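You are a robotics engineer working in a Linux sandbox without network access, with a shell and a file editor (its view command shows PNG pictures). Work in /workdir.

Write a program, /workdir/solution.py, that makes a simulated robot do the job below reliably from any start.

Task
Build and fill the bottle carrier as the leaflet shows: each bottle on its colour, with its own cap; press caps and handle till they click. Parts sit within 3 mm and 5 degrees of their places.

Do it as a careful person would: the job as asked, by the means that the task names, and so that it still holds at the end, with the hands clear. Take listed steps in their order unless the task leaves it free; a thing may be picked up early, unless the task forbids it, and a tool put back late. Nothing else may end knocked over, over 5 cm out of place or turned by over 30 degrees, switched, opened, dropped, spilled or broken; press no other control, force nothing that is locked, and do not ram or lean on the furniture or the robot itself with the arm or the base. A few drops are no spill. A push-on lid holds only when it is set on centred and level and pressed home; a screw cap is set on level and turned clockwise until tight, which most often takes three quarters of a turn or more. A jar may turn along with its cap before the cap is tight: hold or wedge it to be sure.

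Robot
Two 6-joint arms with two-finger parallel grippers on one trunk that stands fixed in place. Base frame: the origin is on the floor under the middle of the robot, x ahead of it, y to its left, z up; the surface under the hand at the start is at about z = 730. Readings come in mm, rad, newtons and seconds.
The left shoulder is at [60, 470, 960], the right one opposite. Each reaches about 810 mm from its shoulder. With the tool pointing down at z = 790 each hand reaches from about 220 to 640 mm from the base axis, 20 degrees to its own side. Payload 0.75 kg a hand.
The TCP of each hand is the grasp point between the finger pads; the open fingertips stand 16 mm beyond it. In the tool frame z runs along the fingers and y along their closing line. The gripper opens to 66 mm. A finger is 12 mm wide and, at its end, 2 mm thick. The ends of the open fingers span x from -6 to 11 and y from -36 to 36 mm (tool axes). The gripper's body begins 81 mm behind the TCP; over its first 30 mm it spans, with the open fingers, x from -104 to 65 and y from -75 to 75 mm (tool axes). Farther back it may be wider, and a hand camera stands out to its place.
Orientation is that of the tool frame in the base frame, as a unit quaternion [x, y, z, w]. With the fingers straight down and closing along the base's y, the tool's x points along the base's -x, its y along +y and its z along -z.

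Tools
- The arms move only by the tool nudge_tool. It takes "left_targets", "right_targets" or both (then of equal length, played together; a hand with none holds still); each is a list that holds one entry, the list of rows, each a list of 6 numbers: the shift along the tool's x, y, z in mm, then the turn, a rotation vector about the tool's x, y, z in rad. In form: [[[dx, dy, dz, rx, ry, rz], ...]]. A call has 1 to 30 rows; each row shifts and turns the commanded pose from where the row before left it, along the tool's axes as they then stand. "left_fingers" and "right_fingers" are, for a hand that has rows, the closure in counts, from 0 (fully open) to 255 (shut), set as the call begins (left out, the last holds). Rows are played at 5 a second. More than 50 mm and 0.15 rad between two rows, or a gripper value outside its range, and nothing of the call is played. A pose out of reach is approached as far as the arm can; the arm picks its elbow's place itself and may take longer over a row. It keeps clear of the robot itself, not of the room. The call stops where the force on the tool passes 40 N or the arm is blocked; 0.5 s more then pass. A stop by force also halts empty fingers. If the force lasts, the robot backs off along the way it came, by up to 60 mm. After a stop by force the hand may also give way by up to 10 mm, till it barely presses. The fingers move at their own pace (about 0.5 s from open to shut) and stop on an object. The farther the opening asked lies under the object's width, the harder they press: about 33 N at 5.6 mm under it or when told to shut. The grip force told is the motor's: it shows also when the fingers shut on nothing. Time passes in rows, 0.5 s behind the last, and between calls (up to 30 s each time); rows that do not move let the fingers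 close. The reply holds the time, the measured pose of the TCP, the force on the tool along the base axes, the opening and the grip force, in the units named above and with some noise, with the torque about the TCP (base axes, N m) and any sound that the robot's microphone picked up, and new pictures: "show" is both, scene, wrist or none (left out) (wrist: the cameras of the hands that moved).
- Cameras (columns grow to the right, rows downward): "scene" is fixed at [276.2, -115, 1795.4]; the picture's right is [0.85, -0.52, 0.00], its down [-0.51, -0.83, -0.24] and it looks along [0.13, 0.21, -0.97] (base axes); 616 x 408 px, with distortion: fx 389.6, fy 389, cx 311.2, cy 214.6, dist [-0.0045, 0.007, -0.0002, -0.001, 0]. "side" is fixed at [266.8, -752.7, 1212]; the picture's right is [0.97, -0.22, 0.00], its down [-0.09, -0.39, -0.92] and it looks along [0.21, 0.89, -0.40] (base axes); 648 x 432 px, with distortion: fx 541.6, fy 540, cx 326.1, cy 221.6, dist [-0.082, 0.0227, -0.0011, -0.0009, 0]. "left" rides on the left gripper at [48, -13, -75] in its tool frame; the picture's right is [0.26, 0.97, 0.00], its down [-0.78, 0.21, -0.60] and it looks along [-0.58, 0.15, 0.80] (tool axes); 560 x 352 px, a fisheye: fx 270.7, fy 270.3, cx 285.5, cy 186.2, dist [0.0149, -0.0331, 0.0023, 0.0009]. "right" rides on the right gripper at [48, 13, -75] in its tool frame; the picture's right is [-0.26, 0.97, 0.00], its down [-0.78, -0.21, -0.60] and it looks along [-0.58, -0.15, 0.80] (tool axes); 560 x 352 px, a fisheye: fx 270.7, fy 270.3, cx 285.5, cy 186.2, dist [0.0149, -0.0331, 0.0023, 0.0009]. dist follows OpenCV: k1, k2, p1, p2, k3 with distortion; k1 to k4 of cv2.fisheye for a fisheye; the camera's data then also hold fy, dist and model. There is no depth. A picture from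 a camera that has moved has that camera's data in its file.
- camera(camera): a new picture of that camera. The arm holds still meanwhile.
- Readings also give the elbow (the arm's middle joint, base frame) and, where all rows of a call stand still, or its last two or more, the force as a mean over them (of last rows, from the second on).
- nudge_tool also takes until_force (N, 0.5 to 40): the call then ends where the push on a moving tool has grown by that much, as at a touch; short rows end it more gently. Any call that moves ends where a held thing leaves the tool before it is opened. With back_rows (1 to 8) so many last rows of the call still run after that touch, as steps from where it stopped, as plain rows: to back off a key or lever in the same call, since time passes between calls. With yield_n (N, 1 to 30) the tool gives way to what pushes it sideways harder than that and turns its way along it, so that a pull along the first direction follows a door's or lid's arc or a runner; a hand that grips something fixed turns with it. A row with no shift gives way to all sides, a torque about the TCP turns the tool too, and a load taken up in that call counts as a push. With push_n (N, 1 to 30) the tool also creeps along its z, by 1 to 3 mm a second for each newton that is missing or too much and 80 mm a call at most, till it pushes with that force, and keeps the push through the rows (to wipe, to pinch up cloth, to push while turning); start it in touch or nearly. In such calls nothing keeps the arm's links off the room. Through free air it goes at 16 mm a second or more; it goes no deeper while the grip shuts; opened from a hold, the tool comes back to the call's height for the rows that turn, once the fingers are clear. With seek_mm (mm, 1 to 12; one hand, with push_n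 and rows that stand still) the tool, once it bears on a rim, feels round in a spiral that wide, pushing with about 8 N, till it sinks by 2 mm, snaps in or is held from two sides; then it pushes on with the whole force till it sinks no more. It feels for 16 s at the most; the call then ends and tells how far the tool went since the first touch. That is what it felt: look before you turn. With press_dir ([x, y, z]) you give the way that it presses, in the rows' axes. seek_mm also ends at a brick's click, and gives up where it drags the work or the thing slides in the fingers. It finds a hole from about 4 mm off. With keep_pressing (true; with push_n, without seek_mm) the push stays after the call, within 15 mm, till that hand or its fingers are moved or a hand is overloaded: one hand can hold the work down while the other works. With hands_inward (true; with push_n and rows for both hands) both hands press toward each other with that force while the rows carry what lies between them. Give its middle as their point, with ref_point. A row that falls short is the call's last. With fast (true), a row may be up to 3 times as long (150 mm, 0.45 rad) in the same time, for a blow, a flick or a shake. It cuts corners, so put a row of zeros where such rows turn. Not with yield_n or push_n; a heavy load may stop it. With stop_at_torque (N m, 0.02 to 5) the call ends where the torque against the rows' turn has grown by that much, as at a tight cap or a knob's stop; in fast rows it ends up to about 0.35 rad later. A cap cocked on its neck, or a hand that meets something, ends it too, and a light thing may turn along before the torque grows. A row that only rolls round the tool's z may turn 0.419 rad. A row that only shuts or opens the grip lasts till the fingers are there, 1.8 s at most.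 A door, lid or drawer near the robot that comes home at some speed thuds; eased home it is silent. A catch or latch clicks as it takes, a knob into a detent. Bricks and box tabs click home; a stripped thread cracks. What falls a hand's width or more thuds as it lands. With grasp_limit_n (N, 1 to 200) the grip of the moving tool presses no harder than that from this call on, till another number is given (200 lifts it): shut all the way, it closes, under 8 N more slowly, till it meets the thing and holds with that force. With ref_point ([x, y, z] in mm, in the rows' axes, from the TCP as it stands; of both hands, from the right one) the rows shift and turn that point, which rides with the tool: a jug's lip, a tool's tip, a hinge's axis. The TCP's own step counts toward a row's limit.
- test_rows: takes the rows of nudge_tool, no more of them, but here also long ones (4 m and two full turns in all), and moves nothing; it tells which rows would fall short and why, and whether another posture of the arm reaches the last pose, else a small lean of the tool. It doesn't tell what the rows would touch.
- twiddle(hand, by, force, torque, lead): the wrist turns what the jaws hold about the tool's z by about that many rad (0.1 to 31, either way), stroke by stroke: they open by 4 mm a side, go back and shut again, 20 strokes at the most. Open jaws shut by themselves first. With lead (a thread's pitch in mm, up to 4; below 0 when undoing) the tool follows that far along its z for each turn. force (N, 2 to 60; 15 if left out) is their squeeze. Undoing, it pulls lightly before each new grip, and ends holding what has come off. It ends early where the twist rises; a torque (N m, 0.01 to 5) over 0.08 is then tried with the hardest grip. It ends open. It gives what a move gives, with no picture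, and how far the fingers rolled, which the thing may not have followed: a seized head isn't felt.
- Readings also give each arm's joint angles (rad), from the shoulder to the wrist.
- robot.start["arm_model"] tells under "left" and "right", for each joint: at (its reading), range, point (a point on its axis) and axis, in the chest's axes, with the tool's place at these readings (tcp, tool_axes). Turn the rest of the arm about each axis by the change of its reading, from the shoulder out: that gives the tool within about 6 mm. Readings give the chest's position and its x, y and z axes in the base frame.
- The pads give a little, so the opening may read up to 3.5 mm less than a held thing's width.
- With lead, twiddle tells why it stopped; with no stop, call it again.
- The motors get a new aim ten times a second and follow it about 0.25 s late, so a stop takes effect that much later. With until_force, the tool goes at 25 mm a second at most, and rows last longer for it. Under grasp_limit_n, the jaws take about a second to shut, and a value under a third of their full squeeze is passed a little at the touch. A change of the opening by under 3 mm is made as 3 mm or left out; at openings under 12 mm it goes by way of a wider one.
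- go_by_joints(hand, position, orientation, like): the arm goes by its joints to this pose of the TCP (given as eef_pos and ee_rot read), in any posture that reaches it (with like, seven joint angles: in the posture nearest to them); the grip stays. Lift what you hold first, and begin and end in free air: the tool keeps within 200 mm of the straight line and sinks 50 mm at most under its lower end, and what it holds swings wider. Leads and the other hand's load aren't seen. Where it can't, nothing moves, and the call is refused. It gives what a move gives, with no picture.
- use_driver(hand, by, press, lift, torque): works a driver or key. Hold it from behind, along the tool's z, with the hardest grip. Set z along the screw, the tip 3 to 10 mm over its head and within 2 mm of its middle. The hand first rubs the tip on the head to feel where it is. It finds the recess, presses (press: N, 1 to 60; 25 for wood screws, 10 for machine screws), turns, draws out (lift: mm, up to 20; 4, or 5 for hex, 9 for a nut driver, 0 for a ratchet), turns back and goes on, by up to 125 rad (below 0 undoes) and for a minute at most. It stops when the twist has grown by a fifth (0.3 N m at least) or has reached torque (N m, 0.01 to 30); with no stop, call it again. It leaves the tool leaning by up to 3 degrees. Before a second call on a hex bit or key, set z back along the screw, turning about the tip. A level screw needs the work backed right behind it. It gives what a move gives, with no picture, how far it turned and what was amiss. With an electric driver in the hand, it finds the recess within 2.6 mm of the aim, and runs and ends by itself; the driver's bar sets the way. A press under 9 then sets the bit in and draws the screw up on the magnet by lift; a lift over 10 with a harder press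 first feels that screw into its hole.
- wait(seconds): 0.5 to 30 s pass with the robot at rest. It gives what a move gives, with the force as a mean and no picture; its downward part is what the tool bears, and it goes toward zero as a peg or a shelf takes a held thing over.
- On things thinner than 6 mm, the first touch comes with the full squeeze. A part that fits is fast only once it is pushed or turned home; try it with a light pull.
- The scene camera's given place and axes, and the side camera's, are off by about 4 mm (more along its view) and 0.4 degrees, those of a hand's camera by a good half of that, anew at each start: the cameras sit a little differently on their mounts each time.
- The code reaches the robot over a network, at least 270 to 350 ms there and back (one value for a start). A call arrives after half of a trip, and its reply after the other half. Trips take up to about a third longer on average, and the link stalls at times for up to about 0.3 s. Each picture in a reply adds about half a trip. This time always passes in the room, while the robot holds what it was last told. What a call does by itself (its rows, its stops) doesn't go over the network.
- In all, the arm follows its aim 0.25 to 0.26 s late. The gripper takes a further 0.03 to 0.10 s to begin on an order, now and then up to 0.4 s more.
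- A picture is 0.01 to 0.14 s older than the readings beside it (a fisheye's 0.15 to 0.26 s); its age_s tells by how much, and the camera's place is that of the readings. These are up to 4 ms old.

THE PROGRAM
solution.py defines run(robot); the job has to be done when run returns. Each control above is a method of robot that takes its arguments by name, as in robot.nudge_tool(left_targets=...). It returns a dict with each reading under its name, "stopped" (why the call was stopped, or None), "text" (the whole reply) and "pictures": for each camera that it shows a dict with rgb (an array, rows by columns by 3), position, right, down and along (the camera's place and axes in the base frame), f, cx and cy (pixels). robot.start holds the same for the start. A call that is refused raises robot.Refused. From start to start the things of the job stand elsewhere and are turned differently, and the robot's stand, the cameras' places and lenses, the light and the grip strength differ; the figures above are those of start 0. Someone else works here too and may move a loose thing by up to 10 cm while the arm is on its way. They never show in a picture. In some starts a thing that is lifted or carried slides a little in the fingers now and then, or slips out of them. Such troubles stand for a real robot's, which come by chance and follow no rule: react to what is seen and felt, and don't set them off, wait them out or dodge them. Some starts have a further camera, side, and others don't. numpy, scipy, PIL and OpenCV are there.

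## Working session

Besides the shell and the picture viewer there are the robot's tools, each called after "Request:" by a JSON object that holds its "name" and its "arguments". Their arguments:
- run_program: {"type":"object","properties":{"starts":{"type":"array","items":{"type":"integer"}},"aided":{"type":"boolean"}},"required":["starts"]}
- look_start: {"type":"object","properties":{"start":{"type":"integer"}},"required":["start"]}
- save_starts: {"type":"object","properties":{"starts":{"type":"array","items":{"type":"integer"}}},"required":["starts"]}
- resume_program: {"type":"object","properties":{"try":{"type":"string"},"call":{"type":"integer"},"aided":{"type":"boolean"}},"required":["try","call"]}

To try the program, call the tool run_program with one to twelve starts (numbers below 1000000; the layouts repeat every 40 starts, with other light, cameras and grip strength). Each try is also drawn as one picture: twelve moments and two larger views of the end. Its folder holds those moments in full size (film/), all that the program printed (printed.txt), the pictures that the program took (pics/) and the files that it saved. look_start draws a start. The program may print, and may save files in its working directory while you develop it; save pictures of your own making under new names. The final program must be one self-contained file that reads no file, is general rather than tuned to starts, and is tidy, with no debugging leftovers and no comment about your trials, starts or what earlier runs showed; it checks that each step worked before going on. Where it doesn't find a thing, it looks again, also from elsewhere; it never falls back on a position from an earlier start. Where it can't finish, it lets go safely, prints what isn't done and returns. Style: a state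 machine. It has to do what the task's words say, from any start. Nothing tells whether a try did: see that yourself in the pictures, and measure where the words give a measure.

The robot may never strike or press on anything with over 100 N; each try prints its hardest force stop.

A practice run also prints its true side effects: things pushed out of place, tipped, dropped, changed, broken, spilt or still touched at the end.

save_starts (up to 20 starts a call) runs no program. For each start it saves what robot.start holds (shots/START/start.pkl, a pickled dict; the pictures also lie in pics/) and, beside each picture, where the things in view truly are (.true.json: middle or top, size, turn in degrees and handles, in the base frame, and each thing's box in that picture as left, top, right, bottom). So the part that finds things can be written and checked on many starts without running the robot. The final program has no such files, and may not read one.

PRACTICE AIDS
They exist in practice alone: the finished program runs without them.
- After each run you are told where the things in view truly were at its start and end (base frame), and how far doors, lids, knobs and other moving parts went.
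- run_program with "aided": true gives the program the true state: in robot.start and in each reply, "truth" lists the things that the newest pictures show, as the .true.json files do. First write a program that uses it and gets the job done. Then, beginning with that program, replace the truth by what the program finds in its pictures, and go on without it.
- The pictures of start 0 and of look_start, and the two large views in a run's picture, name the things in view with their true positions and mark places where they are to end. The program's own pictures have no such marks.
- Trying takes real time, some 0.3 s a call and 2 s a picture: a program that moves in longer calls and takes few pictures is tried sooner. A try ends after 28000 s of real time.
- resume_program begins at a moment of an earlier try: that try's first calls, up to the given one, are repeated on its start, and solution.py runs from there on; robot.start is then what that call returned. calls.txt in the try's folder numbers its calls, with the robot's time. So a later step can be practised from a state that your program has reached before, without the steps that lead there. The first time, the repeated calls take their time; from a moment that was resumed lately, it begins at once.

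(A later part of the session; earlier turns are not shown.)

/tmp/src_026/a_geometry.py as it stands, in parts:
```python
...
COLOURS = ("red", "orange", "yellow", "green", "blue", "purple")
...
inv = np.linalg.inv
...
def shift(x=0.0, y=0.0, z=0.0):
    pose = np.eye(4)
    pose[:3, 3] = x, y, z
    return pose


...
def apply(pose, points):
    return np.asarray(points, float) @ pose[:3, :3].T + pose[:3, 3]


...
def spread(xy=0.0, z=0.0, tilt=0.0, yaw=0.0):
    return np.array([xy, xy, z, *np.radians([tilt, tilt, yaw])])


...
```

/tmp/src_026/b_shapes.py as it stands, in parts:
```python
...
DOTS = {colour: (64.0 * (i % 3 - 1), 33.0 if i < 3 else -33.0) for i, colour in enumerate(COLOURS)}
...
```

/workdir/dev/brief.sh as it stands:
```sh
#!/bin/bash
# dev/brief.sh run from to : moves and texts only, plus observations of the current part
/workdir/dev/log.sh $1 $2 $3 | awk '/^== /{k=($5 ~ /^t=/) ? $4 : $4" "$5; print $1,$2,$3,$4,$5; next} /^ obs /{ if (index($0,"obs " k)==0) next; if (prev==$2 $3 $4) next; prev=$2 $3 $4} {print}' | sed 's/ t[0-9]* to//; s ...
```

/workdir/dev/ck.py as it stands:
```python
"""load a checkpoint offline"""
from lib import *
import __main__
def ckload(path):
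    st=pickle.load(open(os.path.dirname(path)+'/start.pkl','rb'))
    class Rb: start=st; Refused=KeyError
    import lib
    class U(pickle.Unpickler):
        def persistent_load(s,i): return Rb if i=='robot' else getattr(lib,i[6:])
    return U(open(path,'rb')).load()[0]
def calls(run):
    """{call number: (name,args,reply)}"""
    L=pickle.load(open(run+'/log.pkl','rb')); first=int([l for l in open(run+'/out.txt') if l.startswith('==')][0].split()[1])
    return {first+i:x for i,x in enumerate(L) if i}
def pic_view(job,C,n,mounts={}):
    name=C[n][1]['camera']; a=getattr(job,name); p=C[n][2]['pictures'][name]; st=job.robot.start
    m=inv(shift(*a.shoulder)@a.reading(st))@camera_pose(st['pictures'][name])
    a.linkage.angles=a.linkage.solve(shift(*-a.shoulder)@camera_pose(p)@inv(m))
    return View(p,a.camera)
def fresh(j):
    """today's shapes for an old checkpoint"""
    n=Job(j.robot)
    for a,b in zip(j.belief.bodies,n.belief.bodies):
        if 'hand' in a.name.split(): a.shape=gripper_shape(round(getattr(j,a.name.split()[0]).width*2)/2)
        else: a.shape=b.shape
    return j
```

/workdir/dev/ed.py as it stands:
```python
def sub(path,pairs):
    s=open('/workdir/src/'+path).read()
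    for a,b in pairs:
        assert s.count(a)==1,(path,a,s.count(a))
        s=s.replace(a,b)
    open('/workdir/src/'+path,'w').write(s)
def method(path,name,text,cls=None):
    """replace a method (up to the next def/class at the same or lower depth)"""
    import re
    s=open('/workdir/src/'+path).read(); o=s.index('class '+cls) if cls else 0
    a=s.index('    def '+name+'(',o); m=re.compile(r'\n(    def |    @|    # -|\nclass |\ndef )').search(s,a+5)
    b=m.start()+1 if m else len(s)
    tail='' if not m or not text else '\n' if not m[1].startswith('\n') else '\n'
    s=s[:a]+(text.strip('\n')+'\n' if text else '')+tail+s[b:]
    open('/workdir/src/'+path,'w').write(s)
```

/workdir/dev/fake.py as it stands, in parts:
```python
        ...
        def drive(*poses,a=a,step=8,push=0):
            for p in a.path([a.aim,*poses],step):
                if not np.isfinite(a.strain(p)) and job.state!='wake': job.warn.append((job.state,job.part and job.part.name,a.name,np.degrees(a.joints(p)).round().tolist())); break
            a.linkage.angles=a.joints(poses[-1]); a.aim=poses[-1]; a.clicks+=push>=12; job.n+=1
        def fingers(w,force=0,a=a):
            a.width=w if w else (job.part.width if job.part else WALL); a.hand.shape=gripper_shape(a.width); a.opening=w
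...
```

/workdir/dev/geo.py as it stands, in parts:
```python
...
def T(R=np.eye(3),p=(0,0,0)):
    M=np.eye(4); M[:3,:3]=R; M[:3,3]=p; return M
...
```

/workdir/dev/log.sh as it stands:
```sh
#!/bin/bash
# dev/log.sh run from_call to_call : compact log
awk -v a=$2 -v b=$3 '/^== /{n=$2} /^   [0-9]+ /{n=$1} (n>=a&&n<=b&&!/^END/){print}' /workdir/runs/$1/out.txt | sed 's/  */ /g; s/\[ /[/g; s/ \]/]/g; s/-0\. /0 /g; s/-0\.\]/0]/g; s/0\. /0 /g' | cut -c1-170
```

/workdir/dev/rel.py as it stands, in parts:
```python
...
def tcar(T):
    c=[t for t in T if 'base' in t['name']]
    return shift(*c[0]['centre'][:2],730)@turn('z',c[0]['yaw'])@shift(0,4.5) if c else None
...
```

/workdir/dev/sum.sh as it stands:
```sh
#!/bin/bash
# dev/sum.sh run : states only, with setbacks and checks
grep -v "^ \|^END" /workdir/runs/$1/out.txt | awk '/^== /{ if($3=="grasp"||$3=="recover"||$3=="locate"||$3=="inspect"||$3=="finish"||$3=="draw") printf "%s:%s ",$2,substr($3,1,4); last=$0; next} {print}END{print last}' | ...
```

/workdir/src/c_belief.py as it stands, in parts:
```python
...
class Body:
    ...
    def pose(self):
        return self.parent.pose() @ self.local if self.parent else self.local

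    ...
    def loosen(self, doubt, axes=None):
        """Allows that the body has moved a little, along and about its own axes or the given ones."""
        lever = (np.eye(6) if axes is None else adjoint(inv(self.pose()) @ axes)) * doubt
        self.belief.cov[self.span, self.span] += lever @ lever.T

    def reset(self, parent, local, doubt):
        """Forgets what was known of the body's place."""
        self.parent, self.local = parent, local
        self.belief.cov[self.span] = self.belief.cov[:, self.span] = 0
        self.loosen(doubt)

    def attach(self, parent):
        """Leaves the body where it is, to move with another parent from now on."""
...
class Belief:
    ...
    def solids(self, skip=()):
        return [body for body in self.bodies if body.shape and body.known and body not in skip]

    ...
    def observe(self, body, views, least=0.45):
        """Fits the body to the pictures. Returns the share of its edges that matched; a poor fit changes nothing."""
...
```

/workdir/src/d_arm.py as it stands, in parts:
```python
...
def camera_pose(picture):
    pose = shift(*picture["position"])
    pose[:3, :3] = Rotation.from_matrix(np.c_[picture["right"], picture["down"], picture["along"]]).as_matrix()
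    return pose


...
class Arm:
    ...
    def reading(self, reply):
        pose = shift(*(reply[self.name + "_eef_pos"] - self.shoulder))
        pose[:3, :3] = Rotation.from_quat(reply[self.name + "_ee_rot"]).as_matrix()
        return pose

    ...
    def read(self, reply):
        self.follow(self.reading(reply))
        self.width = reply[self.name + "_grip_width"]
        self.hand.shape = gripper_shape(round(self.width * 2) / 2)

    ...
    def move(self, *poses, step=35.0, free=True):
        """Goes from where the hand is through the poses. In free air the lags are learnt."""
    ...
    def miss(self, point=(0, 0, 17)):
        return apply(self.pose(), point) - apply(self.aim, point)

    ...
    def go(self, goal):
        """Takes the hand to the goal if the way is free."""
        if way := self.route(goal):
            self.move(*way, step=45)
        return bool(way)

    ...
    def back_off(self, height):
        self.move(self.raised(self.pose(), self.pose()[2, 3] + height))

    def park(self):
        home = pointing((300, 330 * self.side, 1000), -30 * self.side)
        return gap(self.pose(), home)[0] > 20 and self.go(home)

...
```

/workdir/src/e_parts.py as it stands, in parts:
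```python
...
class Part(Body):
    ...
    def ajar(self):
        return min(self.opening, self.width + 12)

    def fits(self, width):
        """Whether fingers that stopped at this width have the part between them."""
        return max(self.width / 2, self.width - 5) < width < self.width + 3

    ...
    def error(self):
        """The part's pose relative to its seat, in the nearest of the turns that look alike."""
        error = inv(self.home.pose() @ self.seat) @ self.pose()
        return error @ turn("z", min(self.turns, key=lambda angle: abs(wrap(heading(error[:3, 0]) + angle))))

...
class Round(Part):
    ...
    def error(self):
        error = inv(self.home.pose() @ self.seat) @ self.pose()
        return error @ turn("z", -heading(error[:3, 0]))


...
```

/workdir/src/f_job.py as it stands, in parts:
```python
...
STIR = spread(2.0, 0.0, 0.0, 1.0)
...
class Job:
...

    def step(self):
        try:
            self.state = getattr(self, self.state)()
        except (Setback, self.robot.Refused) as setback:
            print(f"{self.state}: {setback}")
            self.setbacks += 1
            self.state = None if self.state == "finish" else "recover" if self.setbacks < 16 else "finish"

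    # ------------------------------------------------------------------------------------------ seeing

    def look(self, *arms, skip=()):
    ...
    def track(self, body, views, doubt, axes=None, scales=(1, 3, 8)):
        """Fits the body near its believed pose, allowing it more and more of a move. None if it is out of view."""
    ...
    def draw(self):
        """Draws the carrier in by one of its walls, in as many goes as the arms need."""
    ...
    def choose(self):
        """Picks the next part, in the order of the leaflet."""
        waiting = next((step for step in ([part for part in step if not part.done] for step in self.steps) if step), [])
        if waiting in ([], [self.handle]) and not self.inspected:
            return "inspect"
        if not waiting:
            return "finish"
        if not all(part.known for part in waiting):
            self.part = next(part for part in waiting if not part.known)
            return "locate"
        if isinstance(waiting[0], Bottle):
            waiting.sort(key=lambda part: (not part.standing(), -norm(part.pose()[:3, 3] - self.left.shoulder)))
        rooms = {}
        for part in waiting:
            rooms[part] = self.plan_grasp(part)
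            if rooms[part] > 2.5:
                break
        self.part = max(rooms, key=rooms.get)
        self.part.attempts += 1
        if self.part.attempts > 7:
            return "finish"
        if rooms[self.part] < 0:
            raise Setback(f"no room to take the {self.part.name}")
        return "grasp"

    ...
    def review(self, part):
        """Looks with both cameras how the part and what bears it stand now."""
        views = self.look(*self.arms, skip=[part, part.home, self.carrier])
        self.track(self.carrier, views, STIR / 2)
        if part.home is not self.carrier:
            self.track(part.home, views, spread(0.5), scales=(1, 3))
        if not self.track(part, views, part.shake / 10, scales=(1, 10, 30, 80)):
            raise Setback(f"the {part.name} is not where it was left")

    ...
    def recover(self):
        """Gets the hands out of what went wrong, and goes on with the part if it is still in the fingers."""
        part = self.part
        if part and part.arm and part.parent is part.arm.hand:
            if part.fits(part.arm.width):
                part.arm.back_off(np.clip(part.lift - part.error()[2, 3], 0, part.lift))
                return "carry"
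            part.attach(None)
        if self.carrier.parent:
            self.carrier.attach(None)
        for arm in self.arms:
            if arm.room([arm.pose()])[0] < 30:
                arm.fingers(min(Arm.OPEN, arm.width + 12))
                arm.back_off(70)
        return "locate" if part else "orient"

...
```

```bash
cd /workdir/dev; python - <<'E'
from ed import *
sub('f_job.py',[('''        if not self.track(part, views, part.shake / 10, scales=(1, 10, 30, 80)):''','''        if not part.clicked and not self.track(part, views, part.shake / 10, scales=(1, 10, 30, 80)):''')])
E
cat > d3.py <<'E'
from rel import *
for run,n0 in (('026_start1',729),('026_start4',732)):
    C=calls('../runs/'+run); j=fresh(ckload(f'../runs/{run}/ck/{n0:04d}_inspect.pkl'))
    for c,b in zip(j.caps,j.bottles):
        c.reset(b,c.seat,c.shake/10); b.loosen(spread(1))
    for n in range(n0+1,n0+9):
        if n in C and C[n][0]=='nudge_tool' or C[n][0]=='go_by_joints':
            for a in j.arms: a.mount=inv(shift(*a.shoulder)@a.reading(j.robot.start))@camera_pose(j.robot.start['pictures'][a.name]); a.read(C[n][2])
        if n in C and C[n][0]=='camera':
            v=pic_view(j,C,n); j.track(j.carrier,[v],STIR/2); qs=[]
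            for b in j.bottles: qs.append(j.belief.observe(b,[v]))
            print(n,np.array(qs,float)); print(np.array([b.error()[:2,3] for b in j.bottles]).T.round(1)); T=C[n][2]['truth']
            cv2.imwrite(f'/tmp/i{n}{run[-1]}.png',draw(v,j.belief.solids(),1.5))
    K=tcar(T)
    print('true',np.array([apply(inv(K),[t for t in T if c+' juice bottle' in t['name']][0]['centre'])[:2]-DOTS[c] for c in COLOURS]).T.round(1))
    print('caps',np.array([apply(inv(K),[t for t in T if c+' juice cap' in t['name']][0]['centre'])[:2]-DOTS[c] for c in COLOURS[:5]]).T.round(1))
    print('div',[apply(inv(K),t['centre'])[:2].round(1) for t in T if 'divider' in t['name'] or 'plate' in t['name']])
E
OMP_NUM_THREADS=1 python d3.py; OMP_NUM_THREADS=1 python fake.py "[2,5]"
```

```text
733 [0.93 0.99 0.95 0.95 0.94 0.97]
[[ 0.2  0.7  1.1 -0.6  0.9 -0.1]
 [ 1.3  2.2  1.7  0.9  2.   1.5]]
737 [0.92 0.96 0.89 0.94 0.96 0.93]
[[-0.4  0.7  1.1 -0.5  0.8 -0.1]
 [ 1.1  2.3  1.8  1.1  2.   1.7]]
true [[ 0.3  1.3  1.3 -0.5  0.5  0.5]
 [ 2.4  2.5  1.6  1.4  2.5  0.6]]
caps [[ 0.3  1.3  1.3 -0.5  0.5]
 [ 2.4  2.5  1.6  1.4  2.5]]
div [array([-0.1,  0.5]), array([-32.1,   0.9]), array([31.9,  0.1]), array([  0.2, -73.5])]
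736 [0.97 0.95 0.92 0.96 0.94 0.97]
[[-0.4 -1.1 -0.1  0.6  1.8  0.1]
 [-0.7  0.  -0.9  0.1  1.6  0.3]]
740 [0.97 1.   0.99 0.8  0.91 0.93]
[[-0.3 -1.1 -0.2  0.6  1.7 -0.2]
 [-0.8 -0.1 -1.1  0.1  1.5  0.1]]
true [[-0.8 -1.7 -0.7 -0.   1.1 -1. ]
 [-1.2 -0.4 -1.7 -0.3  1.4 -0.7]]
caps [[-0.8 -1.7 -0.7 -0.   1.1]
 [-1.2 -0.4 -1.7 -0.3  1.4]]
div [array([ 0.1, -0.5]), array([-31.8,   0.6]), array([32.2,  0.4]), array([ -1.5, -75.5])]
2 34s [286.  27.  89.] [286.  27.  89.] loR48/2 shR0/10 shR10/10 naR10/5 grL8/6 puL8/6 orL8/6 yeL8/8 reL8/6 blL0/7 reL0/6 orL6/6 yeL0/6 grL0/3 blL0/6 puL0/6 haR26/30 [('carry', 'name plate', 'right', [59.0, 61.0, 31.0, -1.0, 90.0, -30.0]), ('insert', 'name plate', 'right', [60.0, 62.0, 31.0, -1.0, 88.0, -29.0]), ('insert', 'name plate', 'right', [60.0, 62.0, 32.0, -1.0, 88.0, -29.0])]
5 34s [306.  20. -90.] [306.  20. -90.] loR48/2 shR10/10 shR0/10 naR0/6 grL14/4 puL14/6 orL8/6 yeL14/6 reL0/7 blL0/7 reL0/6 orL6/6 yeL12/6 grL0/6 blL0/6 puL0/6 haR12/32 []
```

```bash
cd /workdir/dev; python - <<'E'
from ed import *
F='f_job.py'
method(F,'step','''
    def step(self):
        try:
            self.state = getattr(self, self.state)()
        except (Setback, self.robot.Refused) as setback:
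            print(f"{self.state}: {setback}")
            self.setbacks += 1
            ending = {"abandon": "finish", "finish": "report"}
            self.state = ending.get(self.state, "recover" if self.setbacks < 25 else "abandon")
''')
sub(F,[('''        if self.part.attempts > 7:
            return "finish"''','''        if self.part.attempts > 7:
            return "abandon"'''),
('''        if part and part.arm and part.parent is part.arm.hand:
            if part.fits(part.arm.width):
                part.arm.back_off(np.clip(part.lift - part.error()[2, 3], 0, part.lift))
                return "carry"
''','''        if part and part.held():
            if part.fits(part.arm.width):
                part.attempts += 1
                part.arm.back_off(np.clip(part.lift - part.error()[2, 3], 0, part.lift))
                return "carry" if part.attempts <= 7 else "abandon"
'''),
('''        return "finish"

    def finish(self):''','''        return "abandon"

    def finish(self):''')])
method(F,'finish','''
    def abandon(self):
        """Sets a part that is still in the fingers down where it came from, or else on what is under it."""
        part = self.part
        if part and part.held():
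            arm = part.arm
            arm.go(shift(z=part.lift) @ part.origin)
            arm.move(arm.pose(), free=False)
            while arm.aim[2, 3] > part.origin[2, 3] and arm.miss()[2] < 4:
                arm.drive(shift(z=-6) @ arm.aim)
            part.attach(None)
            arm.fingers(part.ajar())
            arm.back_off(70)
        return "finish"

    def finish(self):
        for arm in (*self.arms, self.left):
            arm.park()
        return "report"

    def report(self):
        missing = [part.name for part in self.parts if not part.done]
        print("not done: " + ", ".join(missing) if missing else "The carrier is built and filled.")
''')
sub('e_parts.py',[('''    def fits(self, width):''','''    def held(self):
        return self.arm is not None and self.parent is self.arm.hand

    def fits(self, width):''')])
E
cd ..; OMP_NUM_THREADS=1 python dev/fake.py "[7]"; dev/build.sh
```

```text
The carrier is built and filled.
7 33s [306.  24. -90.] [306.  24. -90.] loR48/2 shR10/10 shR0/10 naR0/6 grL18/4 puL14/6 orL8/6 yeL14/6 reL0/7 blL0/7 reL0/6 orL0/6 yeL6/6 blL0/6 puL0/6 grL0/2 haR20/30 []
```

Request:
{"name": "run_program", "arguments": {"starts": [0,2,3,5,6,7,9,10], "aided": true}}

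```text
start 0: the program ran to its end; ended at 1137 s after 635 calls; force stops 3, the hardest at 42 N; side effects: none; picture: runs/027_start0/film.png
truly, at the start (base frame, mm): plywood carrier base middle [528.0, 112.0, 755.0], turned -91.0 degrees; long divider middle [578.0, -170.0, 766.0], turned -88.0 degrees; short divider middle [522.0, -127.0, 766.0], turned -88.0 degrees; short divider middle [467.0, -128.0, 766.0], turned -88.0 degrees; picnic name plate middle [496.0, -250.0, 765.0], turned -88.0 degrees; red juice bottle middle [575.0, 375.0, 789.0], turned -90.0 degrees; orange juice bottle middle [652.0, 451.0, 789.0], turned -90.0 degrees; yellow juice bottle middle [575.0, 299.0, 789.0], turned -90.0 degrees; green juice bottle middle [652.0, 299.0, 789.0], turned -90.0 degrees; blue juice bottle middle [575.0, 451.0, 789.0], turned -90.0 degrees; purple juice bottle middle [652.0, 375.0, 789.0], turned -90.0 degrees; red juice cap middle [513.0, 287.0, 744.0], turned -90.0 degrees; orange juice cap middle [319.0, 287.0, 738.0], turned -78.0 degrees; yellow juice cap middle [513.0, 427.0, 744.0], turned -90.0 degrees; green juice cap middle [465.0, 463.0, 744.0], turned -90.0 degrees; blue juice cap middle [507.0, 345.0, 744.0], turned -23.0 degrees
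truly, at the end (base frame, mm): plywood carrier base middle [310.0, 27.0, 755.0], turned -88.0 degrees; long divider middle [315.0, 27.0, 767.0], turned -88.0 degrees; short divider middle [313.0, 60.0, 767.0], turned -178.0 degrees; short divider middle [316.0, -5.0, 767.0], turned -178.0 degrees; picnic name plate middle [240.0, 25.0, 771.0], turned -88.0 degrees; red juice bottle middle [346.0, 90.0, 790.0], turned 160.0 degrees; orange juice bottle middle [353.0, 29.0, 790.0], turned -148.0 degrees; yellow juice bottle middle [354.0, -35.0, 790.0], turned -135.0 degrees; green juice bottle middle [285.0, 91.0, 790.0], turned -133.0 degrees; blue juice bottle middle [285.0, 27.0, 790.0], turned 152.0 degrees; purple juice bottle middle [287.0, -38.0, 790.0], turned -149.0 degrees; red juice cap middle [364.0, 300.0, 738.0], turned 10.0 degrees; orange juice cap middle [313.0, 302.0, 738.0], turned -81.0 degrees; yellow juice cap middle [513.0, 427.0, 744.0], turned -90.0 degrees; green juice cap middle [465.0, 463.0, 744.0], turned -90.0 degrees; blue juice cap middle [507.0, 345.0, 744.0], turned -23.0 degrees

start 2: the program ran to its end; ended at 1164 s after 612 calls; force stops 0; side effects: none; picture: runs/027_start2/film.png
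truly, at the start (base frame, mm): plywood carrier base middle [530.0, 72.0, 755.0], turned -173.0 degrees; long divider middle [521.0, -169.0, 766.0], turned -91.0 degrees; short divider middle [467.0, -123.0, 766.0], turned -91.0 degrees; short divider middle [412.0, -122.0, 766.0], turned -91.0 degrees; picnic name plate middle [435.0, -246.0, 765.0], turned -91.0 degrees; red juice bottle middle [525.0, 375.0, 789.0], turned -90.0 degrees; orange juice bottle middle [602.0, 451.0, 789.0], turned -90.0 degrees; yellow juice bottle middle [525.0, 299.0, 789.0], turned -90.0 degrees; green juice bottle middle [602.0, 299.0, 789.0], turned -90.0 degrees; blue juice bottle middle [525.0, 451.0, 789.0], turned -90.0 degrees; purple juice bottle middle [602.0, 375.0, 789.0], turned -90.0 degrees; red juice cap middle [463.0, 287.0, 744.0], turned -90.0 degrees; orange juice cap middle [239.0, 312.0, 738.0], turned 112.0 degrees; yellow juice cap middle [463.0, 427.0, 744.0], turned -90.0 degrees; green juice cap middle [415.0, 463.0, 744.0], turned -90.0 degrees; blue juice cap middle [463.0, 357.0, 744.0], turned -90.0 degrees
truly, at the end (base frame, mm): plywood carrier base middle [296.0, 35.0, 755.0], turned 88.0 degrees; long divider middle [291.0, 36.0, 767.0], turned -92.0 degrees; short divider middle [290.0, 3.0, 767.0], turned 178.0 degrees; short divider middle [292.0, 67.0, 767.0], turned 178.0 degrees; picnic name plate middle [366.0, 32.0, 771.0], turned 86.0 degrees; red juice bottle middle [257.0, -28.0, 790.0], turned -122.0 degrees; orange juice bottle middle [260.0, 38.0, 790.0], turned -153.0 degrees; yellow juice bottle middle [262.0, 99.0, 790.0], turned -123.0 degrees; green juice bottle middle [322.0, -29.0, 790.0], turned -138.0 degrees; blue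 juice bottle middle [324.0, 33.0, 790.0], turned -143.0 degrees; purple juice bottle middle [328.0, 97.0, 790.0], turned -122.0 degrees; red juice cap middle [257.0, -28.0, 842.0], turned -93.0 degrees; orange juice cap middle [260.0, 37.0, 851.0], turned -171.0 degrees; yellow juice cap middle [463.0, 427.0, 744.0], turned -90.0 degrees; green juice cap middle [415.0, 463.0, 744.0], turned -90.0 degrees; blue juice cap middle [463.0, 357.0, 744.0], turned -90.0 degrees

start 3: the program ran to its end; ended at 1398 s after 744 calls; force stops 0; side effects: none; picture: runs/027_start3/film.png
truly, at the start (base frame, mm): plywood carrier base middle [558.0, 110.0, 755.0], turned -96.0 degrees; long divider middle [574.0, -182.0, 766.0], turned -87.0 degrees; short divider middle [516.0, -140.0, 766.0], turned -87.0 degrees; short divider middle [461.0, -143.0, 766.0], turned -87.0 degrees; picnic name plate middle [493.0, -264.0, 765.0], turned -87.0 degrees; red juice bottle middle [593.0, 379.0, 789.0], turned -88.0 degrees; orange juice bottle middle [667.0, 458.0, 789.0], turned -88.0 degrees; yellow juice bottle middle [596.0, 303.0, 789.0], turned -88.0 degrees; green juice bottle middle [673.0, 306.0, 789.0], turned -88.0 degrees; blue juice bottle middle [590.0, 455.0, 789.0], turned -88.0 degrees; purple juice bottle middle [670.0, 382.0, 789.0], turned -88.0 degrees; red juice cap middle [535.0, 289.0, 744.0], turned -88.0 degrees; orange juice cap middle [485.0, 323.0, 744.0], turned -88.0 degrees; yellow juice cap middle [529.0, 429.0, 744.0], turned -88.0 degrees; green juice cap middle [480.0, 463.0, 744.0], turned -88.0 degrees; blue juice cap middle [532.0, 359.0, 744.0], turned -88.0 degrees
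truly, at the end (base frame, mm): plywood carrier base middle [316.0, 26.0, 755.0], turned -86.0 degrees; long divider middle [320.0, 26.0, 767.0], turned -86.0 degrees; short divider middle [318.0, 58.0, 767.0], turned -176.0 degrees; short divider middle [322.0, -6.0, 767.0], turned -176.0 degrees; picnic name plate middle [245.0, 22.0, 771.0], turned -86.0 degrees; red juice bottle middle [350.0, 91.0, 790.0], turned -114.0 degrees; orange juice bottle middle [355.0, 27.0, 790.0], turned -129.0 degrees; yellow juice bottle middle [357.0, -35.0, 790.0], turned -144.0 degrees; green juice bottle middle [284.0, 87.0, 790.0], turned -129.0 degrees; blue juice bottle middle [289.0, 23.0, 790.0], turned -129.0 degrees; purple juice bottle middle [293.0, -42.0, 790.0], turned -145.0 degrees; red juice cap middle [350.0, 91.0, 842.0], turned -84.0 degrees; orange juice cap middle [355.0, 27.0, 842.0], turned -145.0 degrees; yellow juice cap middle [357.0, -35.0, 842.0], turned -114.0 degrees; green juice cap middle [284.0, 87.0, 842.0], turned 126.0 degrees; blue juice cap middle [289.0, 23.0, 842.0], turned -145.0 degrees

start 5: the program ran to its end; ended at 1377 s after 703 calls; force stops 0; side effects: none; picture: runs/027_start5/film.png
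truly, at the start (base frame, mm): plywood carrier base middle [518.0, 18.0, 755.0], turned -12.0 degrees; long divider middle [528.0, -281.0, 766.0], turned -87.0 degrees; short divider middle [470.0, -240.0, 766.0], turned -87.0 degrees; short divider middle [415.0, -243.0, 766.0], turned -87.0 degrees; picnic name plate middle [448.0, -365.0, 765.0], turned -87.0 degrees; red juice bottle middle [525.0, 275.0, 789.0], turned -90.0 degrees; orange juice bottle middle [602.0, 351.0, 789.0], turned -90.0 degrees; yellow juice bottle middle [525.0, 199.0, 789.0], turned -90.0 degrees; green juice bottle middle [602.0, 199.0, 789.0], turned -90.0 degrees; blue juice bottle middle [499.0, 361.0, 789.0], turned 137.0 degrees; purple juice bottle middle [602.0, 275.0, 789.0], turned -90.0 degrees; red juice cap middle [463.0, 187.0, 744.0], turned -90.0 degrees; orange juice cap middle [300.0, 181.0, 738.0], turned 177.0 degrees; yellow juice cap middle [430.0, 309.0, 744.0], turned 75.0 degrees; green juice cap middle [384.0, 416.0, 738.0], turned -104.0 degrees; blue juice cap middle [463.0, 257.0, 744.0], turned -90.0 degrees
truly, at the end (base frame, mm): plywood carrier base middle [310.0, 20.0, 755.0], turned -88.0 degrees; long divider middle [315.0, 20.0, 767.0], turned -88.0 degrees; short divider middle [314.0, 52.0, 767.0], turned -178.0 degrees; short divider middle [315.0, -12.0, 767.0], turned -178.0 degrees; picnic name plate middle [240.0, 18.0, 771.0], turned -88.0 degrees; red juice bottle middle [345.0, 86.0, 790.0], turned -146.0 degrees; orange juice bottle middle [348.0, 23.0, 790.0], turned -133.0 degrees; yellow juice bottle middle [349.0, -42.0, 790.0], turned -88.0 degrees; green juice bottle middle [279.0, 85.0, 790.0], turned -88.0 degrees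; blue juice bottle middle [281.0, 19.0, 790.0], turned 109.0 degrees; purple juice bottle middle [284.0, -44.0, 790.0], turned -148.0 degrees; red juice cap middle [345.0, 86.0, 842.0], turned -71.0 degrees; orange juice cap middle [348.0, 23.0, 842.0], turned -121.0 degrees; yellow juice cap middle [349.0, -42.0, 842.0], turned -12.0 degrees; green juice cap middle [279.0, 85.0, 842.0], turned -117.0 degrees; blue juice cap middle [281.0, 19.0, 842.0], turned -118.0 degrees

start 6: the program ran to its end; ended at 2173 s after 1148 calls; force stops 0; side effects: none; picture: runs/027_start6/film.png
truly, at the start (base frame, mm): plywood carrier base middle [521.0, 40.0, 755.0], turned -9.0 degrees; long divider middle [576.0, -239.0, 766.0], turned -92.0 degrees; short divider middle [523.0, -191.0, 766.0], turned -92.0 degrees; short divider middle [468.0, -189.0, 766.0], turned -92.0 degrees; picnic name plate middle [488.0, -313.0, 765.0], turned -92.0 degrees; red juice bottle middle [575.0, 325.0, 789.0], turned -90.0 degrees; orange juice bottle middle [652.0, 401.0, 789.0], turned -90.0 degrees; yellow juice bottle middle [575.0, 249.0, 789.0], turned -90.0 degrees; green juice bottle middle [652.0, 249.0, 789.0], turned -90.0 degrees; blue juice bottle middle [575.0, 401.0, 789.0], turned -90.0 degrees; purple juice bottle middle [652.0, 325.0, 789.0], turned -90.0 degrees; red juice cap middle [513.0, 237.0, 744.0], turned -90.0 degrees; orange juice cap middle [335.0, 239.0, 738.0], turned -19.0 degrees; yellow juice cap middle [513.0, 377.0, 744.0], turned -90.0 degrees; green juice cap middle [465.0, 413.0, 744.0], turned -90.0 degrees; blue juice cap middle [513.0, 307.0, 744.0], turned -90.0 degrees
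truly, at the end (base frame, mm): plywood carrier base middle [311.0, 37.0, 755.0], turned -90.0 degrees; long divider middle [314.0, 37.0, 767.0], turned -90.0 degrees; short divider middle [314.0, 69.0, 767.0], turned -180.0 degrees; short divider middle [315.0, 4.0, 767.0], turned -180.0 degrees; picnic name plate middle [240.0, 36.0, 771.0], turned -89.0 degrees; red juice bottle middle [347.0, 103.0, 790.0], turned -121.0 degrees; orange juice bottle middle [346.0, 35.0, 790.0], turned -120.0 degrees; yellow juice bottle middle [348.0, -26.0, 790.0], turned -89.0 degrees; green juice bottle middle [281.0, 100.0, 790.0], turned -134.0 degrees; blue juice bottle middle [281.0, 36.0, 790.0], turned -135.0 degrees; purple juice bottle middle [282.0, -26.0, 790.0], turned -151.0 degrees; red juice cap middle [347.0, 103.0, 842.0], turned -75.0 degrees; orange juice cap middle [346.0, 35.0, 842.0], turned -5.0 degrees; yellow juice cap middle [348.0, -26.0, 842.0], turned -150.0 degrees; green juice cap middle [281.0, 100.0, 842.0], turned 150.0 degrees; blue juice cap middle [281.0, 36.0, 842.0], turned -111.0 degrees

start 7: the program ran to its end; ended at 512 s after 243 calls; force stops 0; side effects: none; picture: runs/027_start7/film.png
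truly, at the start (base frame, mm): plywood carrier base middle [508.0, -3.0, 755.0], turned -95.0 degrees; long divider middle [530.0, -285.0, 766.0], turned -90.0 degrees; short divider middle [475.0, -240.0, 766.0], turned -90.0 degrees; short divider middle [420.0, -240.0, 766.0], turned -90.0 degrees; picnic name plate middle [445.0, -363.0, 765.0], turned -90.0 degrees; red juice bottle middle [539.0, 275.0, 789.0], turned -92.0 degrees; orange juice bottle middle [618.0, 349.0, 789.0], turned -92.0 degrees; yellow juice bottle middle [537.0, 199.0, 789.0], turned -92.0 degrees; green juice bottle middle [614.0, 197.0, 789.0], turned -92.0 degrees; blue juice bottle middle [541.0, 351.0, 789.0], turned -92.0 degrees; purple juice bottle middle [616.0, 273.0, 789.0], turned -92.0 degrees; red juice cap middle [474.0, 189.0, 744.0], turned -92.0 degrees; orange juice cap middle [278.0, 260.0, 738.0], turned 91.0 degrees; yellow juice cap middle [415.0, 302.0, 744.0], turned -66.0 degrees; green juice cap middle [431.0, 367.0, 744.0], turned -92.0 degrees; blue juice cap middle [476.0, 259.0, 744.0], turned -92.0 degrees
truly, at the end (base frame, mm): plywood carrier base middle [313.0, 11.0, 755.0], turned -92.0 degrees; long divider middle [317.0, 11.0, 767.0], turned -92.0 degrees; short divider middle [318.0, 43.0, 767.0], turned 178.0 degrees; short divider middle [316.0, -21.0, 767.0], turned 178.0 degrees; picnic name plate middle [445.0, -363.0, 765.0], turned -90.0 degrees; red juice bottle middle [539.0, 275.0, 789.0], turned -92.0 degrees; orange juice bottle middle [618.0, 349.0, 789.0], turned -92.0 degrees; yellow juice bottle middle [537.0, 199.0, 789.0], turned -92.0 degrees; green juice bottle middle [614.0, 197.0, 789.0], turned -92.0 degrees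; blue juice bottle middle [541.0, 351.0, 789.0], turned -92.0 degrees; purple juice bottle middle [616.0, 273.0, 789.0], turned -92.0 degrees; red juice cap middle [474.0, 189.0, 744.0], turned -92.0 degrees; orange juice cap middle [278.0, 260.0, 738.0], turned 91.0 degrees; yellow juice cap middle [415.0, 302.0, 744.0], turned -66.0 degrees; green juice cap middle [431.0, 367.0, 744.0], turned -92.0 degrees; blue juice cap middle [476.0, 259.0, 744.0], turned -92.0 degrees

start 9: the program ran to its end; ended at 1519 s after 834 calls; force stops 0; side effects: none; picture: runs/027_start9/film.png
truly, at the start (base frame, mm): plywood carrier base middle [509.0, 10.0, 755.0], turned -21.0 degrees; long divider middle [585.0, -274.0, 766.0], turned -98.0 degrees; short divider middle [537.0, -222.0, 766.0], turned -98.0 degrees; short divider middle [483.0, -214.0, 766.0], turned -98.0 degrees; picnic name plate middle [490.0, -339.0, 765.0], turned -98.0 degrees; red juice bottle middle [575.0, 275.0, 789.0], turned -90.0 degrees; orange juice bottle middle [652.0, 351.0, 789.0], turned -90.0 degrees; yellow juice bottle middle [575.0, 199.0, 789.0], turned -90.0 degrees; green juice bottle middle [652.0, 199.0, 789.0], turned -90.0 degrees; blue juice bottle middle [575.0, 351.0, 789.0], turned -90.0 degrees; purple juice bottle middle [652.0, 275.0, 789.0], turned -90.0 degrees; red juice cap middle [504.0, 194.0, 744.0], turned 158.0 degrees; orange juice cap middle [377.0, 175.0, 738.0], turned 166.0 degrees; yellow juice cap middle [513.0, 327.0, 744.0], turned -90.0 degrees; green juice cap middle [465.0, 363.0, 744.0], turned -90.0 degrees; blue juice cap middle [513.0, 257.0, 744.0], turned -90.0 degrees
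truly, at the end (base frame, mm): plywood carrier base middle [302.0, 15.0, 755.0], turned -86.0 degrees; long divider middle [306.0, 16.0, 767.0], turned -86.0 degrees; short divider middle [304.0, 48.0, 767.0], turned -176.0 degrees; short divider middle [308.0, -17.0, 767.0], turned -176.0 degrees; picnic name plate middle [232.0, 10.0, 771.0], turned -86.0 degrees; red juice bottle middle [334.0, 82.0, 790.0], turned 170.0 degrees; orange juice bottle middle [340.0, 17.0, 790.0], turned -116.0 degrees; yellow juice bottle middle [343.0, -47.0, 790.0], turned -87.0 degrees; green juice bottle middle [268.0, 78.0, 790.0], turned -132.0 degrees; blue juice bottle middle [273.0, 13.0, 790.0], turned -117.0 degrees; purple juice bottle middle [277.0, -52.0, 790.0], turned -146.0 degrees; red juice cap middle [334.0, 82.0, 842.0], turned -168.0 degrees; orange juice cap middle [340.0, 17.0, 842.0], turned 170.0 degrees; yellow juice cap middle [343.0, -47.0, 842.0], turned -132.0 degrees; green juice cap middle [268.0, 78.0, 842.0], turned 154.0 degrees; blue juice cap middle [273.0, 13.0, 842.0], turned -116.0 degrees

start 10: the program ran to its end; ended at 1169 s after 652 calls; force stops 0; side effects: none; picture: runs/027_start10/film.png
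truly, at the start (base frame, mm): plywood carrier base middle [512.0, 53.0, 755.0], turned -92.0 degrees; long divider middle [528.0, -232.0, 766.0], turned -91.0 degrees; short divider middle [474.0, -186.0, 766.0], turned -91.0 degrees; short divider middle [419.0, -185.0, 766.0], turned -91.0 degrees; picnic name plate middle [441.0, -308.0, 765.0], turned -91.0 degrees; red juice bottle middle [537.0, 345.0, 789.0], turned -90.0 degrees; orange juice bottle middle [614.0, 421.0, 789.0], turned -90.0 degrees; yellow juice bottle middle [537.0, 269.0, 789.0], turned -90.0 degrees; green juice bottle middle [614.0, 269.0, 789.0], turned -90.0 degrees; blue juice bottle middle [537.0, 421.0, 789.0], turned -90.0 degrees; purple juice bottle middle [614.0, 345.0, 789.0], turned -90.0 degrees; red juice cap middle [475.0, 257.0, 744.0], turned -90.0 degrees; orange juice cap middle [427.0, 293.0, 744.0], turned -90.0 degrees; yellow juice cap middle [475.0, 397.0, 744.0], turned -90.0 degrees; green juice cap middle [418.0, 382.0, 744.0], turned -119.0 degrees; blue juice cap middle [475.0, 327.0, 744.0], turned -90.0 degrees
truly, at the end (base frame, mm): plywood carrier base middle [312.0, 30.0, 755.0], turned -86.0 degrees; long divider middle [316.0, 31.0, 767.0], turned -86.0 degrees; short divider middle [314.0, 63.0, 767.0], turned -177.0 degrees; short divider middle [318.0, -1.0, 767.0], turned -176.0 degrees; picnic name plate middle [240.0, 26.0, 771.0], turned -86.0 degrees; red juice bottle middle [346.0, 95.0, 790.0], turned -117.0 degrees; orange juice bottle middle [347.0, 33.0, 790.0], turned -177.0 degrees; yellow juice bottle middle [353.0, -31.0, 790.0], turned -131.0 degrees; green juice bottle middle [278.0, 92.0, 790.0], turned -132.0 degrees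; blue juice bottle middle [281.0, 28.0, 790.0], turned -132.0 degrees; purple juice bottle middle [286.0, -35.0, 790.0], turned -132.0 degrees; red juice cap middle [346.0, 95.0, 842.0], turned -87.0 degrees; orange juice cap middle [347.0, 33.0, 842.0], turned -132.0 degrees; yellow juice cap middle [353.0, -31.0, 842.0], turned 169.0 degrees; green juice cap middle [278.0, 92.0, 842.0], turned -146.0 degrees; blue juice cap middle [281.0, 28.0, 842.0], turned -147.0 degrees
```

```bash
cd /workdir; for s in 0 2 7; do echo "--- $s"; dev/sum.sh 027_start$s 170; done
```

```text
--- 0
33:draw 42:draw 58:draw 71:gras long divider True False [-0.4 0.4 -0.3 -0.3 -0.1 -0.] 
102:gras short divider False False [1.1 0.5 3. 0.4 0 0.] 
short divider True False [0.9 0.7 1.8 1.4 -0.1 0.1] 
152:gras short divider True False [-0.6 0.1 0.1 0.6 -0.3 0.2] 
180:gras name plate True False [0.1 -0.5 0. 0. -0.3 -0.] 
214:gras green bottle True False [0.4 1.5 0 0. 0. 0.] 
251:gras purple bottle True False [0.5 0.7 0. 0. 0. -0.] 
282:gras orange bottle True False [-0.2 0.5 0. 0 0 0.] 
307:gras yellow bottle True False [-0.2 0.4 0. 0. 0. 0.] 
337:gras red bottle True False [0.2 -0.4 0. 0 0 -0.] 
370:gras blue bottle False False [1.1 1.2 0. 0. 0. 0.] 
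397:gras blue bottle True False [-0.3 1.4 0. 0. 0 0.] 
412:gras red cap True False [0. 0.1 -0.3 0.8 0.9 -0.] [2.3 0.7 0.]
red cap True False [0.3 0.4 -0.3 0.4 1.2 -0.] [2.8 1. 0.]
red cap True False [0.4 0.6 -0.5 0.4 1.6 -0.] [3.3 1.1 0.]
478:gras red bottle True False [0.4 0.7 0. 0 0. -0.] 
501:gras insert: the left arm was stopped: stopped in row 1 (left hand): the force on the tool passed its limit at 42 N (the readings are from after the stop); the comman
521:reco insert: the left arm did not get where it was sent
530:reco red cap True False [0.2 0. 0.1 -0.2 0.9 0.] [-0.2 3.2 0.]
red cap True False [0.3 0.3 0.1 -0.3 1. 0.] [-0.3 3.3 0.]
press: the left arm was stopped: stopped in row 1 (left hand): the force on the tool passed its limit at 40 N (the readings are from after the stop); the commanded pose i
579:reco 581:loca 585:gras insert: the left arm was stopped: stopped in row 1 (left hand): the force on the tool passed its limit at 40 N (the readings are from after the
604:reco insert: the left arm did not get where it was sent
613:reco insert: the left arm did not get where it was sent
622:reco 633:fini not done: red cap, orange cap, yellow cap, green cap, blue cap, purple cap, handle
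== 635 report red cap t=1137 real=1352 cpu=122
--- 2
33:draw 48:draw 68:draw 82:gras long divider True False [0.6 0 -0.6 0.4 0.1 0.2] 
111:gras short divider True False [0.3 -0.1 -0.4 0.2 -0.2 -0.1] 
145:gras short divider True False [0.6 -0.4 0.1 0.2 0. -0.1] 
177:gras name plate True False [0.5 -0.6 -0.2 -0.4 0 -1.2] 
207:gras green bottle True False [1.1 0.5 0. 0 0 0.] 
238:gras purple bottle True False [-0.2 -0.7 0. 0 0 -0.] 
267:gras orange bottle True False [1. 0 0. 0 0 0.] 
294:gras yellow bottle True False [-1. -0.9 0. 0 0. 0.] 
321:gras red bottle True False [-0.9 -0.2 0. 0 0. 0.] 
350:gras blue bottle True False [-0.8 0.2 0. 0. 0 -0.] 
379:gras red cap True False [-0.1 0 1.1 1. 1.2 -0.] [-0.1 -0.3 0.]
red cap True True [0 0 0. 0. 0. 0.] [-0.5 -0.4 0.]
417:gras carry: the left arm was stopped: stopped in row 7 (left hand): the held thing left the tool; the commanded pose is now the measured one
430:reco 432:loca 436:gras orange cap False False [1.3 0.2 10.3 -0.5 -0.1 -0.] [-0.1 -0.4 0.]
467:gras orange cap False False [0.6 0.9 10.2 0.2 0.3 -0.] [-1.2 -1.2 -0.]
492:gras orange cap False False [1.1 0.6 10.3 -0.4 -0.1 -0.] [-2. -1.8 0.]
518:gras orange bottle True False [1.3 -0.7 0. 0. 0. 0.] 
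533:gras orange cap False False [0.5 1.1 10.1 -0.3 0.8 0.] [1.5 -1.1 -0.]
558:gras orange cap False False [0.4 0.4 10.1 -0.1 0.5 0.] [2. -0.9 0.]
583:gras orange cap False False [1.3 -0.2 10.2 -0.2 0.3 0.] [1.7 -1.2 0.]
610:fini not done: orange cap, yellow cap, green cap, blue cap, purple cap, handle
== 612 report orange cap t=1164 real=1279 cpu=125
--- 7
37:draw 53:draw 68:draw 82:gras long divider True False [0.1 0.1 -0.2 -0.1 -0.1 0.1] 
118:gras short divider True False [0.2 -0.3 -0.3 -0.6 0. -0.1] 
148:gras short divider False False [-0.5 16.8 3.4 16.4 0. -0.2] 
175:gras grasp: the short divider has moved
179:reco 181:loca 185:gras grasp: the short divider has moved
190:reco 192:loca 195:gras carry: the short divider is not seen in the fingers
212:reco carry: the short divider is not seen in the fingers
216:reco carry: the short divider is not seen in the fingers
220:reco carry: the short divider is not seen in the fingers
227:reco 240:fini not done: short divider, name plate, red bottle, orange bottle, yellow bottle, green bottle, blue bottle, purple bottle, red cap, orange cap, yellow cap
== 243 report short divider t=512 real=555 cpu=59
```

```bash
cd /workdir; for s in 0 2 3 5 6 7 9 10; do echo $s $(stat -c %y runs/027_start$s/ck/start.pkl | cut -c12-19) $(stat -c %y runs/027_start$s/out.txt | cut -c12-19) $(grep "^==" runs/027_start$s/out.txt | tail -1); done; cat > dev/sum2.sh <<'E'
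#!/bin/bash
# only the irregular events of a run
/workdir/dev/sum.sh $1 ${2:-150} | grep -v "^[0-9:draw ]*:gras [a-z ]* True False \[[^]]*\] $" | grep -v "^[0-9]*:gras [a-z]* cap True False" | grep -v "^[a-z]* cap True True" 
E
chmod +x dev/sum2.sh; for s in 3 5 6 9 10; do echo "--- $s"; dev/sum2.sh 027_start$s 170; done
```

```text
0 06:17:26 06:39:58 == 635 report red cap t=1137 real=1352 cpu=122
2 06:17:38 06:38:57 == 612 report orange cap t=1164 real=1279 cpu=125
3 06:17:26 06:42:51 == 744 report handle t=1398 real=1525 cpu=136
5 06:17:26 06:42:49 == 703 report handle t=1376 real=1524 cpu=132
6 06:17:37 06:59:05 == 1148 report orange bottle t=2173 real=2488 cpu=217
7 06:17:26 06:26:40 == 243 report short divider t=512 real=555 cpu=59
9 06:17:39 06:45:35 == 834 report handle t=1518 real=1676 cpu=148
10 06:17:39 06:39:14 == 652 report handle t=1169 real=1295 cpu=119
--- 3
274:gras yellow bottle False False [-0.5 1.6 0 0. 0 -0.] 
684:insp 691:gras handle True False [-0.4 -0.4 0.9 -0.3 0 -0.2] 
handle True True [0. 0 0. 0. 0. -0.] 
733:insp 742:fini The carrier is built and filled.
== 744 report handle t=1398 real=1525 cpu=136
--- 5
300:gras red bottle False False [-1.4 -1. 0. 0. 0. -0.] 
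617:insp 624:gras purple bottle True False [-0.4 -0.3 0. 0. 0. 0.] 
639:insp 646:gras handle True False [0.3 0.8 1.4 0.3 0.5 -0.2] 
handle True True [0. 0 0. 0. 0. 0.] 
691:insp 701:fini The carrier is built and filled.
== 703 report handle t=1376 real=1524 cpu=132
--- 6
564:gras release: the blue cap is not where it was left
595:reco 595:loca 599:gras carry: the blue cap is not seen in the fingers
614:reco blue cap True False [0 0. 1.3 1.8 1.1 -0.] [-0.3 -1.6 -0.]
711:insp 718:gras handle True False [0.1 -1.2 0.7 -0.5 0.1 0.] 
handle True False [-0.3 -0.3 -0.2 -0.2 0. 0.1] 
handle True False [-0.2 0 -0.4 0 0. 0.2] 
780:insp 789:gras handle False False [-6.2 -0.8 -0.6 -0.3 0.3 0.2] 
821:insp 828:gras handle True False [-1.6 1.1 -0.6 0.5 0.1 -0.] 
handle True False [-0.5 0.4 -0.7 0.2 0 0.1] 
handle True False [-0.3 0.2 -0.7 0.1 -0.1 0.1] 
handle True False [0. 0.1 -0.5 0.1 -0.2 0.] 
handle True False [0. 0.1 -0.4 0.1 -0.1 0.1] 
927:insp 934:gras handle True False [0.1 -0.1 0.5 0.1 0.4 0.1] 
handle True False [-0.1 0. 0.1 0. 0.3 0.1] 
handle True False [-0.2 0 0 0 0.3 0.1] 
1000:insp 1007:gras red bottle True False [-1.7 -0.4 0 0. 0 -0.] 
1029:insp 1038:gras yellow bottle True False [-0.8 0.1 0. 0. 0. -0.] 
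1054:insp 1063:gras handle True False [0.3 -0.1 0.1 -0.1 0.2 0.2] 
handle True False [0 -0.1 -0.1 -0.1 0.2 0.2] 
handle True False [-0.1 0.1 -0.2 0 0.1 0.1] 
1126:insp choose: no room to take the orange bottle
1133:reco 1133:loca choose: no room to take the orange bottle
1138:reco 1138:loca choose: no room to take the orange bottle
1141:reco 1141:loca choose: no room to take the orange bottle
1143:reco 1143:loca choose: no room to take the orange bottle
1145:reco 1145:loca 1147:fini not done: orange bottle, handle
== 1148 report orange bottle t=2173 real=2488 cpu=217
--- 9
122:gras short divider False False [0.1 7.9 1.1 8.1 -0.1 -0.] 
732:insp 739:gras handle True False [-1.1 1.9 1.3 0.6 -0.2 -0.1] 
press: the right arm did not get where it was sent
784:reco 784:loca 788:insp 795:gras handle True True [2.9 -1.4 0.2 0 -0.4 -0.1] 
826:insp 833:fini The carrier is built and filled.
== 834 report handle t=1518 real=1676 cpu=148
--- 10
183:gras green bottle False False [-0.1 -1.8 0. 0 0. 0.] 
586:insp 593:gras handle True False [0.4 0 1.1 0.1 -0.2 -0.4] 
handle True True [0. 0. 0. 0 0. 0.] 
641:insp 650:fini The carrier is built and filled.
== 652 report handle t=1169 real=1295 cpu=119
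```

```bash
cd /workdir; dev/brief.sh 027_start0 420 460 150; grep -c "heard" runs/027_start*/out.txt; grep -h "TXT" runs/027_start*/out.txt | sed 's/TXT [0-9]*//; s/[0-9.]\+/N/g' | sort | uniq -c | sort -rn | cut -c1-220
```

```text
 420 l fingers 254 w 33.8 F 33.5
 421 l [513 288 793] err [0.6 0.2 1.7] 0.6d F [1 -1 -2] 
== 421 carry red cap
 422 l [367 73 896] err [2.2 0 1] 0.4d F [1 0 -3] 
 423 r [456 -75 965] err [-0.1 -0.1 -1.1] 0.4d F [0 0 1] 
 obs red cap 0424l+0425r q=0.89 [0 0.3 0.6 0.6 0 0]
 426 l [347 92 873] err [0.6 1.4 -1.9] 0.3d F [4 -5 -1] [-0.5 1.4 20.1]
 obs red cap 0427l+0428r q=0.87 [0.1 0 -0.3 -0.1 -0.1 0]
== 428 insert red cap
 429 l [347 92 866] err [-0.3 0.9 -0.3] 0.2d F [1 0 1] [-0.9 0.5 14.7]
 430 l [347 92 866] err [-0.7 1.8 -2.7] 0.3d F [-2 3 0] [-1.8 0.9 12.3]
 431 l [347 92 866] err [-0.5 1.5 -2.8] 0.2d F [-2 1 2] [-1.4 0.8 12.2]
 432 l [347 92 866] err [-0.1 -0.8 -3.3] 0.4d F [-1 2 1] [0.5 -0.7 11.6]
 433 l [347 92 862] err [1.2 -2.4 -1.4] 0.8d F [0 0 1] [2.5 -1 9.6]
 434 l [347 92 858] err [1.9 -3.2 2.7] 1.2d F [-1 1 8] [3.6 -1.1 9.6]
 435 l [347 92 858] err [1.4 -3.2 0.7] 1.0d F [1 0 9] 4 [3.2 -1.4 7.7]
 436 l [347 92 855] err [1.3 -3.3 3.6] 1.2d F [0 0 8] [3.3 -1.5 7.5]
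 437 l [347 92 855] err [1.8 -3.5 2] 1.3d F [2 -1 10] 4 [3.7 -1.3 5.9]
 438 l [347 92 853] err [1.8 -3.3 3.6] 1.2d F [0 2 9] [3.6 -1.1 5.5]
 439 l [347 92 853] err [1.6 -3 1.2] 1.2d F [1 0 9] 4 [3.2 -1.2 3.1]
 440 l [347 92 851] err [1.7 -3.1 2.7] 1.2d F [-3 3 8] [3.3 -1.1 3.1]
 441 l [347 92 851] err [1.6 -3.2 2.6] 1.2d F [-2 4 12] 4 [3.4 -1.2 3]
 442 l [347 92 851] err [1.9 -3 2.3] 1.1d F [-3 4 17] 8 [3.4 -1 2.7]
 TXT 443 ['heard: snap']
 443 l [347 92 854] err [1.3 -2.6 -3.5] 0.8d F [2 0 9] [2.7 -1 -0.8]
== 443 release red cap
 444 l fingers 74 w 46.8 F 0.1
 445 l [348 89 910] err [0.5 -0.4 -0.6] 0.3d F [1 0 -3] 
 obs red cap 0446l+0447r q=0.86 [0 0 -0.1 0.3 0.5 0]
== 447 check red cap
CHECK red cap True False [0 0.1 -0.3 0.8 0.9 0] [2.3 0.7 0]
== 447 press red cap
 448 l fingers 193 w 15.8 F 0.1
 449 l [347 90 891] err [-0.6 -0.1 -1.3] 0.2d F [-1 1 2] 
 450 l [347 90 873] err [-0.8 0.4 -0.4] 0.1d F [1 -1 2] 
 451 l [347 90 865] err [0.1 -0.2 1.8] 0.2d F [0 -1 11] 
 452 l [347 90 865] err [0.2 -0.3 1.7] 0.3d F [-1 1 11] 4
 453 l [347 90 865] err [0.1 -0.3 1.6] 0.2d F [-2 2 14] 8
 454 l [347 90 865] err [0.3 -0.4 1.5] 0.3d F [-1 2 19] 12
 455 l [347 90 865] err [0.3 -0.5 1.3] 0.4d F [0 0 24] 16
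 456 l [347 90 865] err [0.3 -0.5 1.3] 0.4d F [-1 0 26] 20
 457 l [347 90 865] err [0.5 -0.6 1.2] 0.5d F [1 -2 31] 24
 458 l [347 90 865] err [0.3 -0.6 1.2] 0.5d F [2 -3 35] 28
 459 l [347 90 865] err [0.2 -0.5 1.1] 0.5d F [1 -1 37] 32
 460 l [347 90 866] err [0.3 -0.4 0.6] 0.5d F [1 -2 10] 
runs/027_start0/out.txt:2
runs/027_start10/out.txt:7
runs/027_start2/out.txt:2
runs/027_start3/out.txt:7
runs/027_start5/out.txt:7
runs/027_start6/out.txt:7
runs/027_start7/out.txt:0
runs/027_start9/out.txt:7
     37     ['heard: snap']
      3     ['stopped in row N (left hand): the force on the tool passed its limit at N N (the readings are from after the stop); the commanded pose is now the measured one']
      1     ['heard: thud', 'stopped in row N (left hand): the held thing left the tool; the commanded pose is now the measured one']
      1     ['heard: pop']
```

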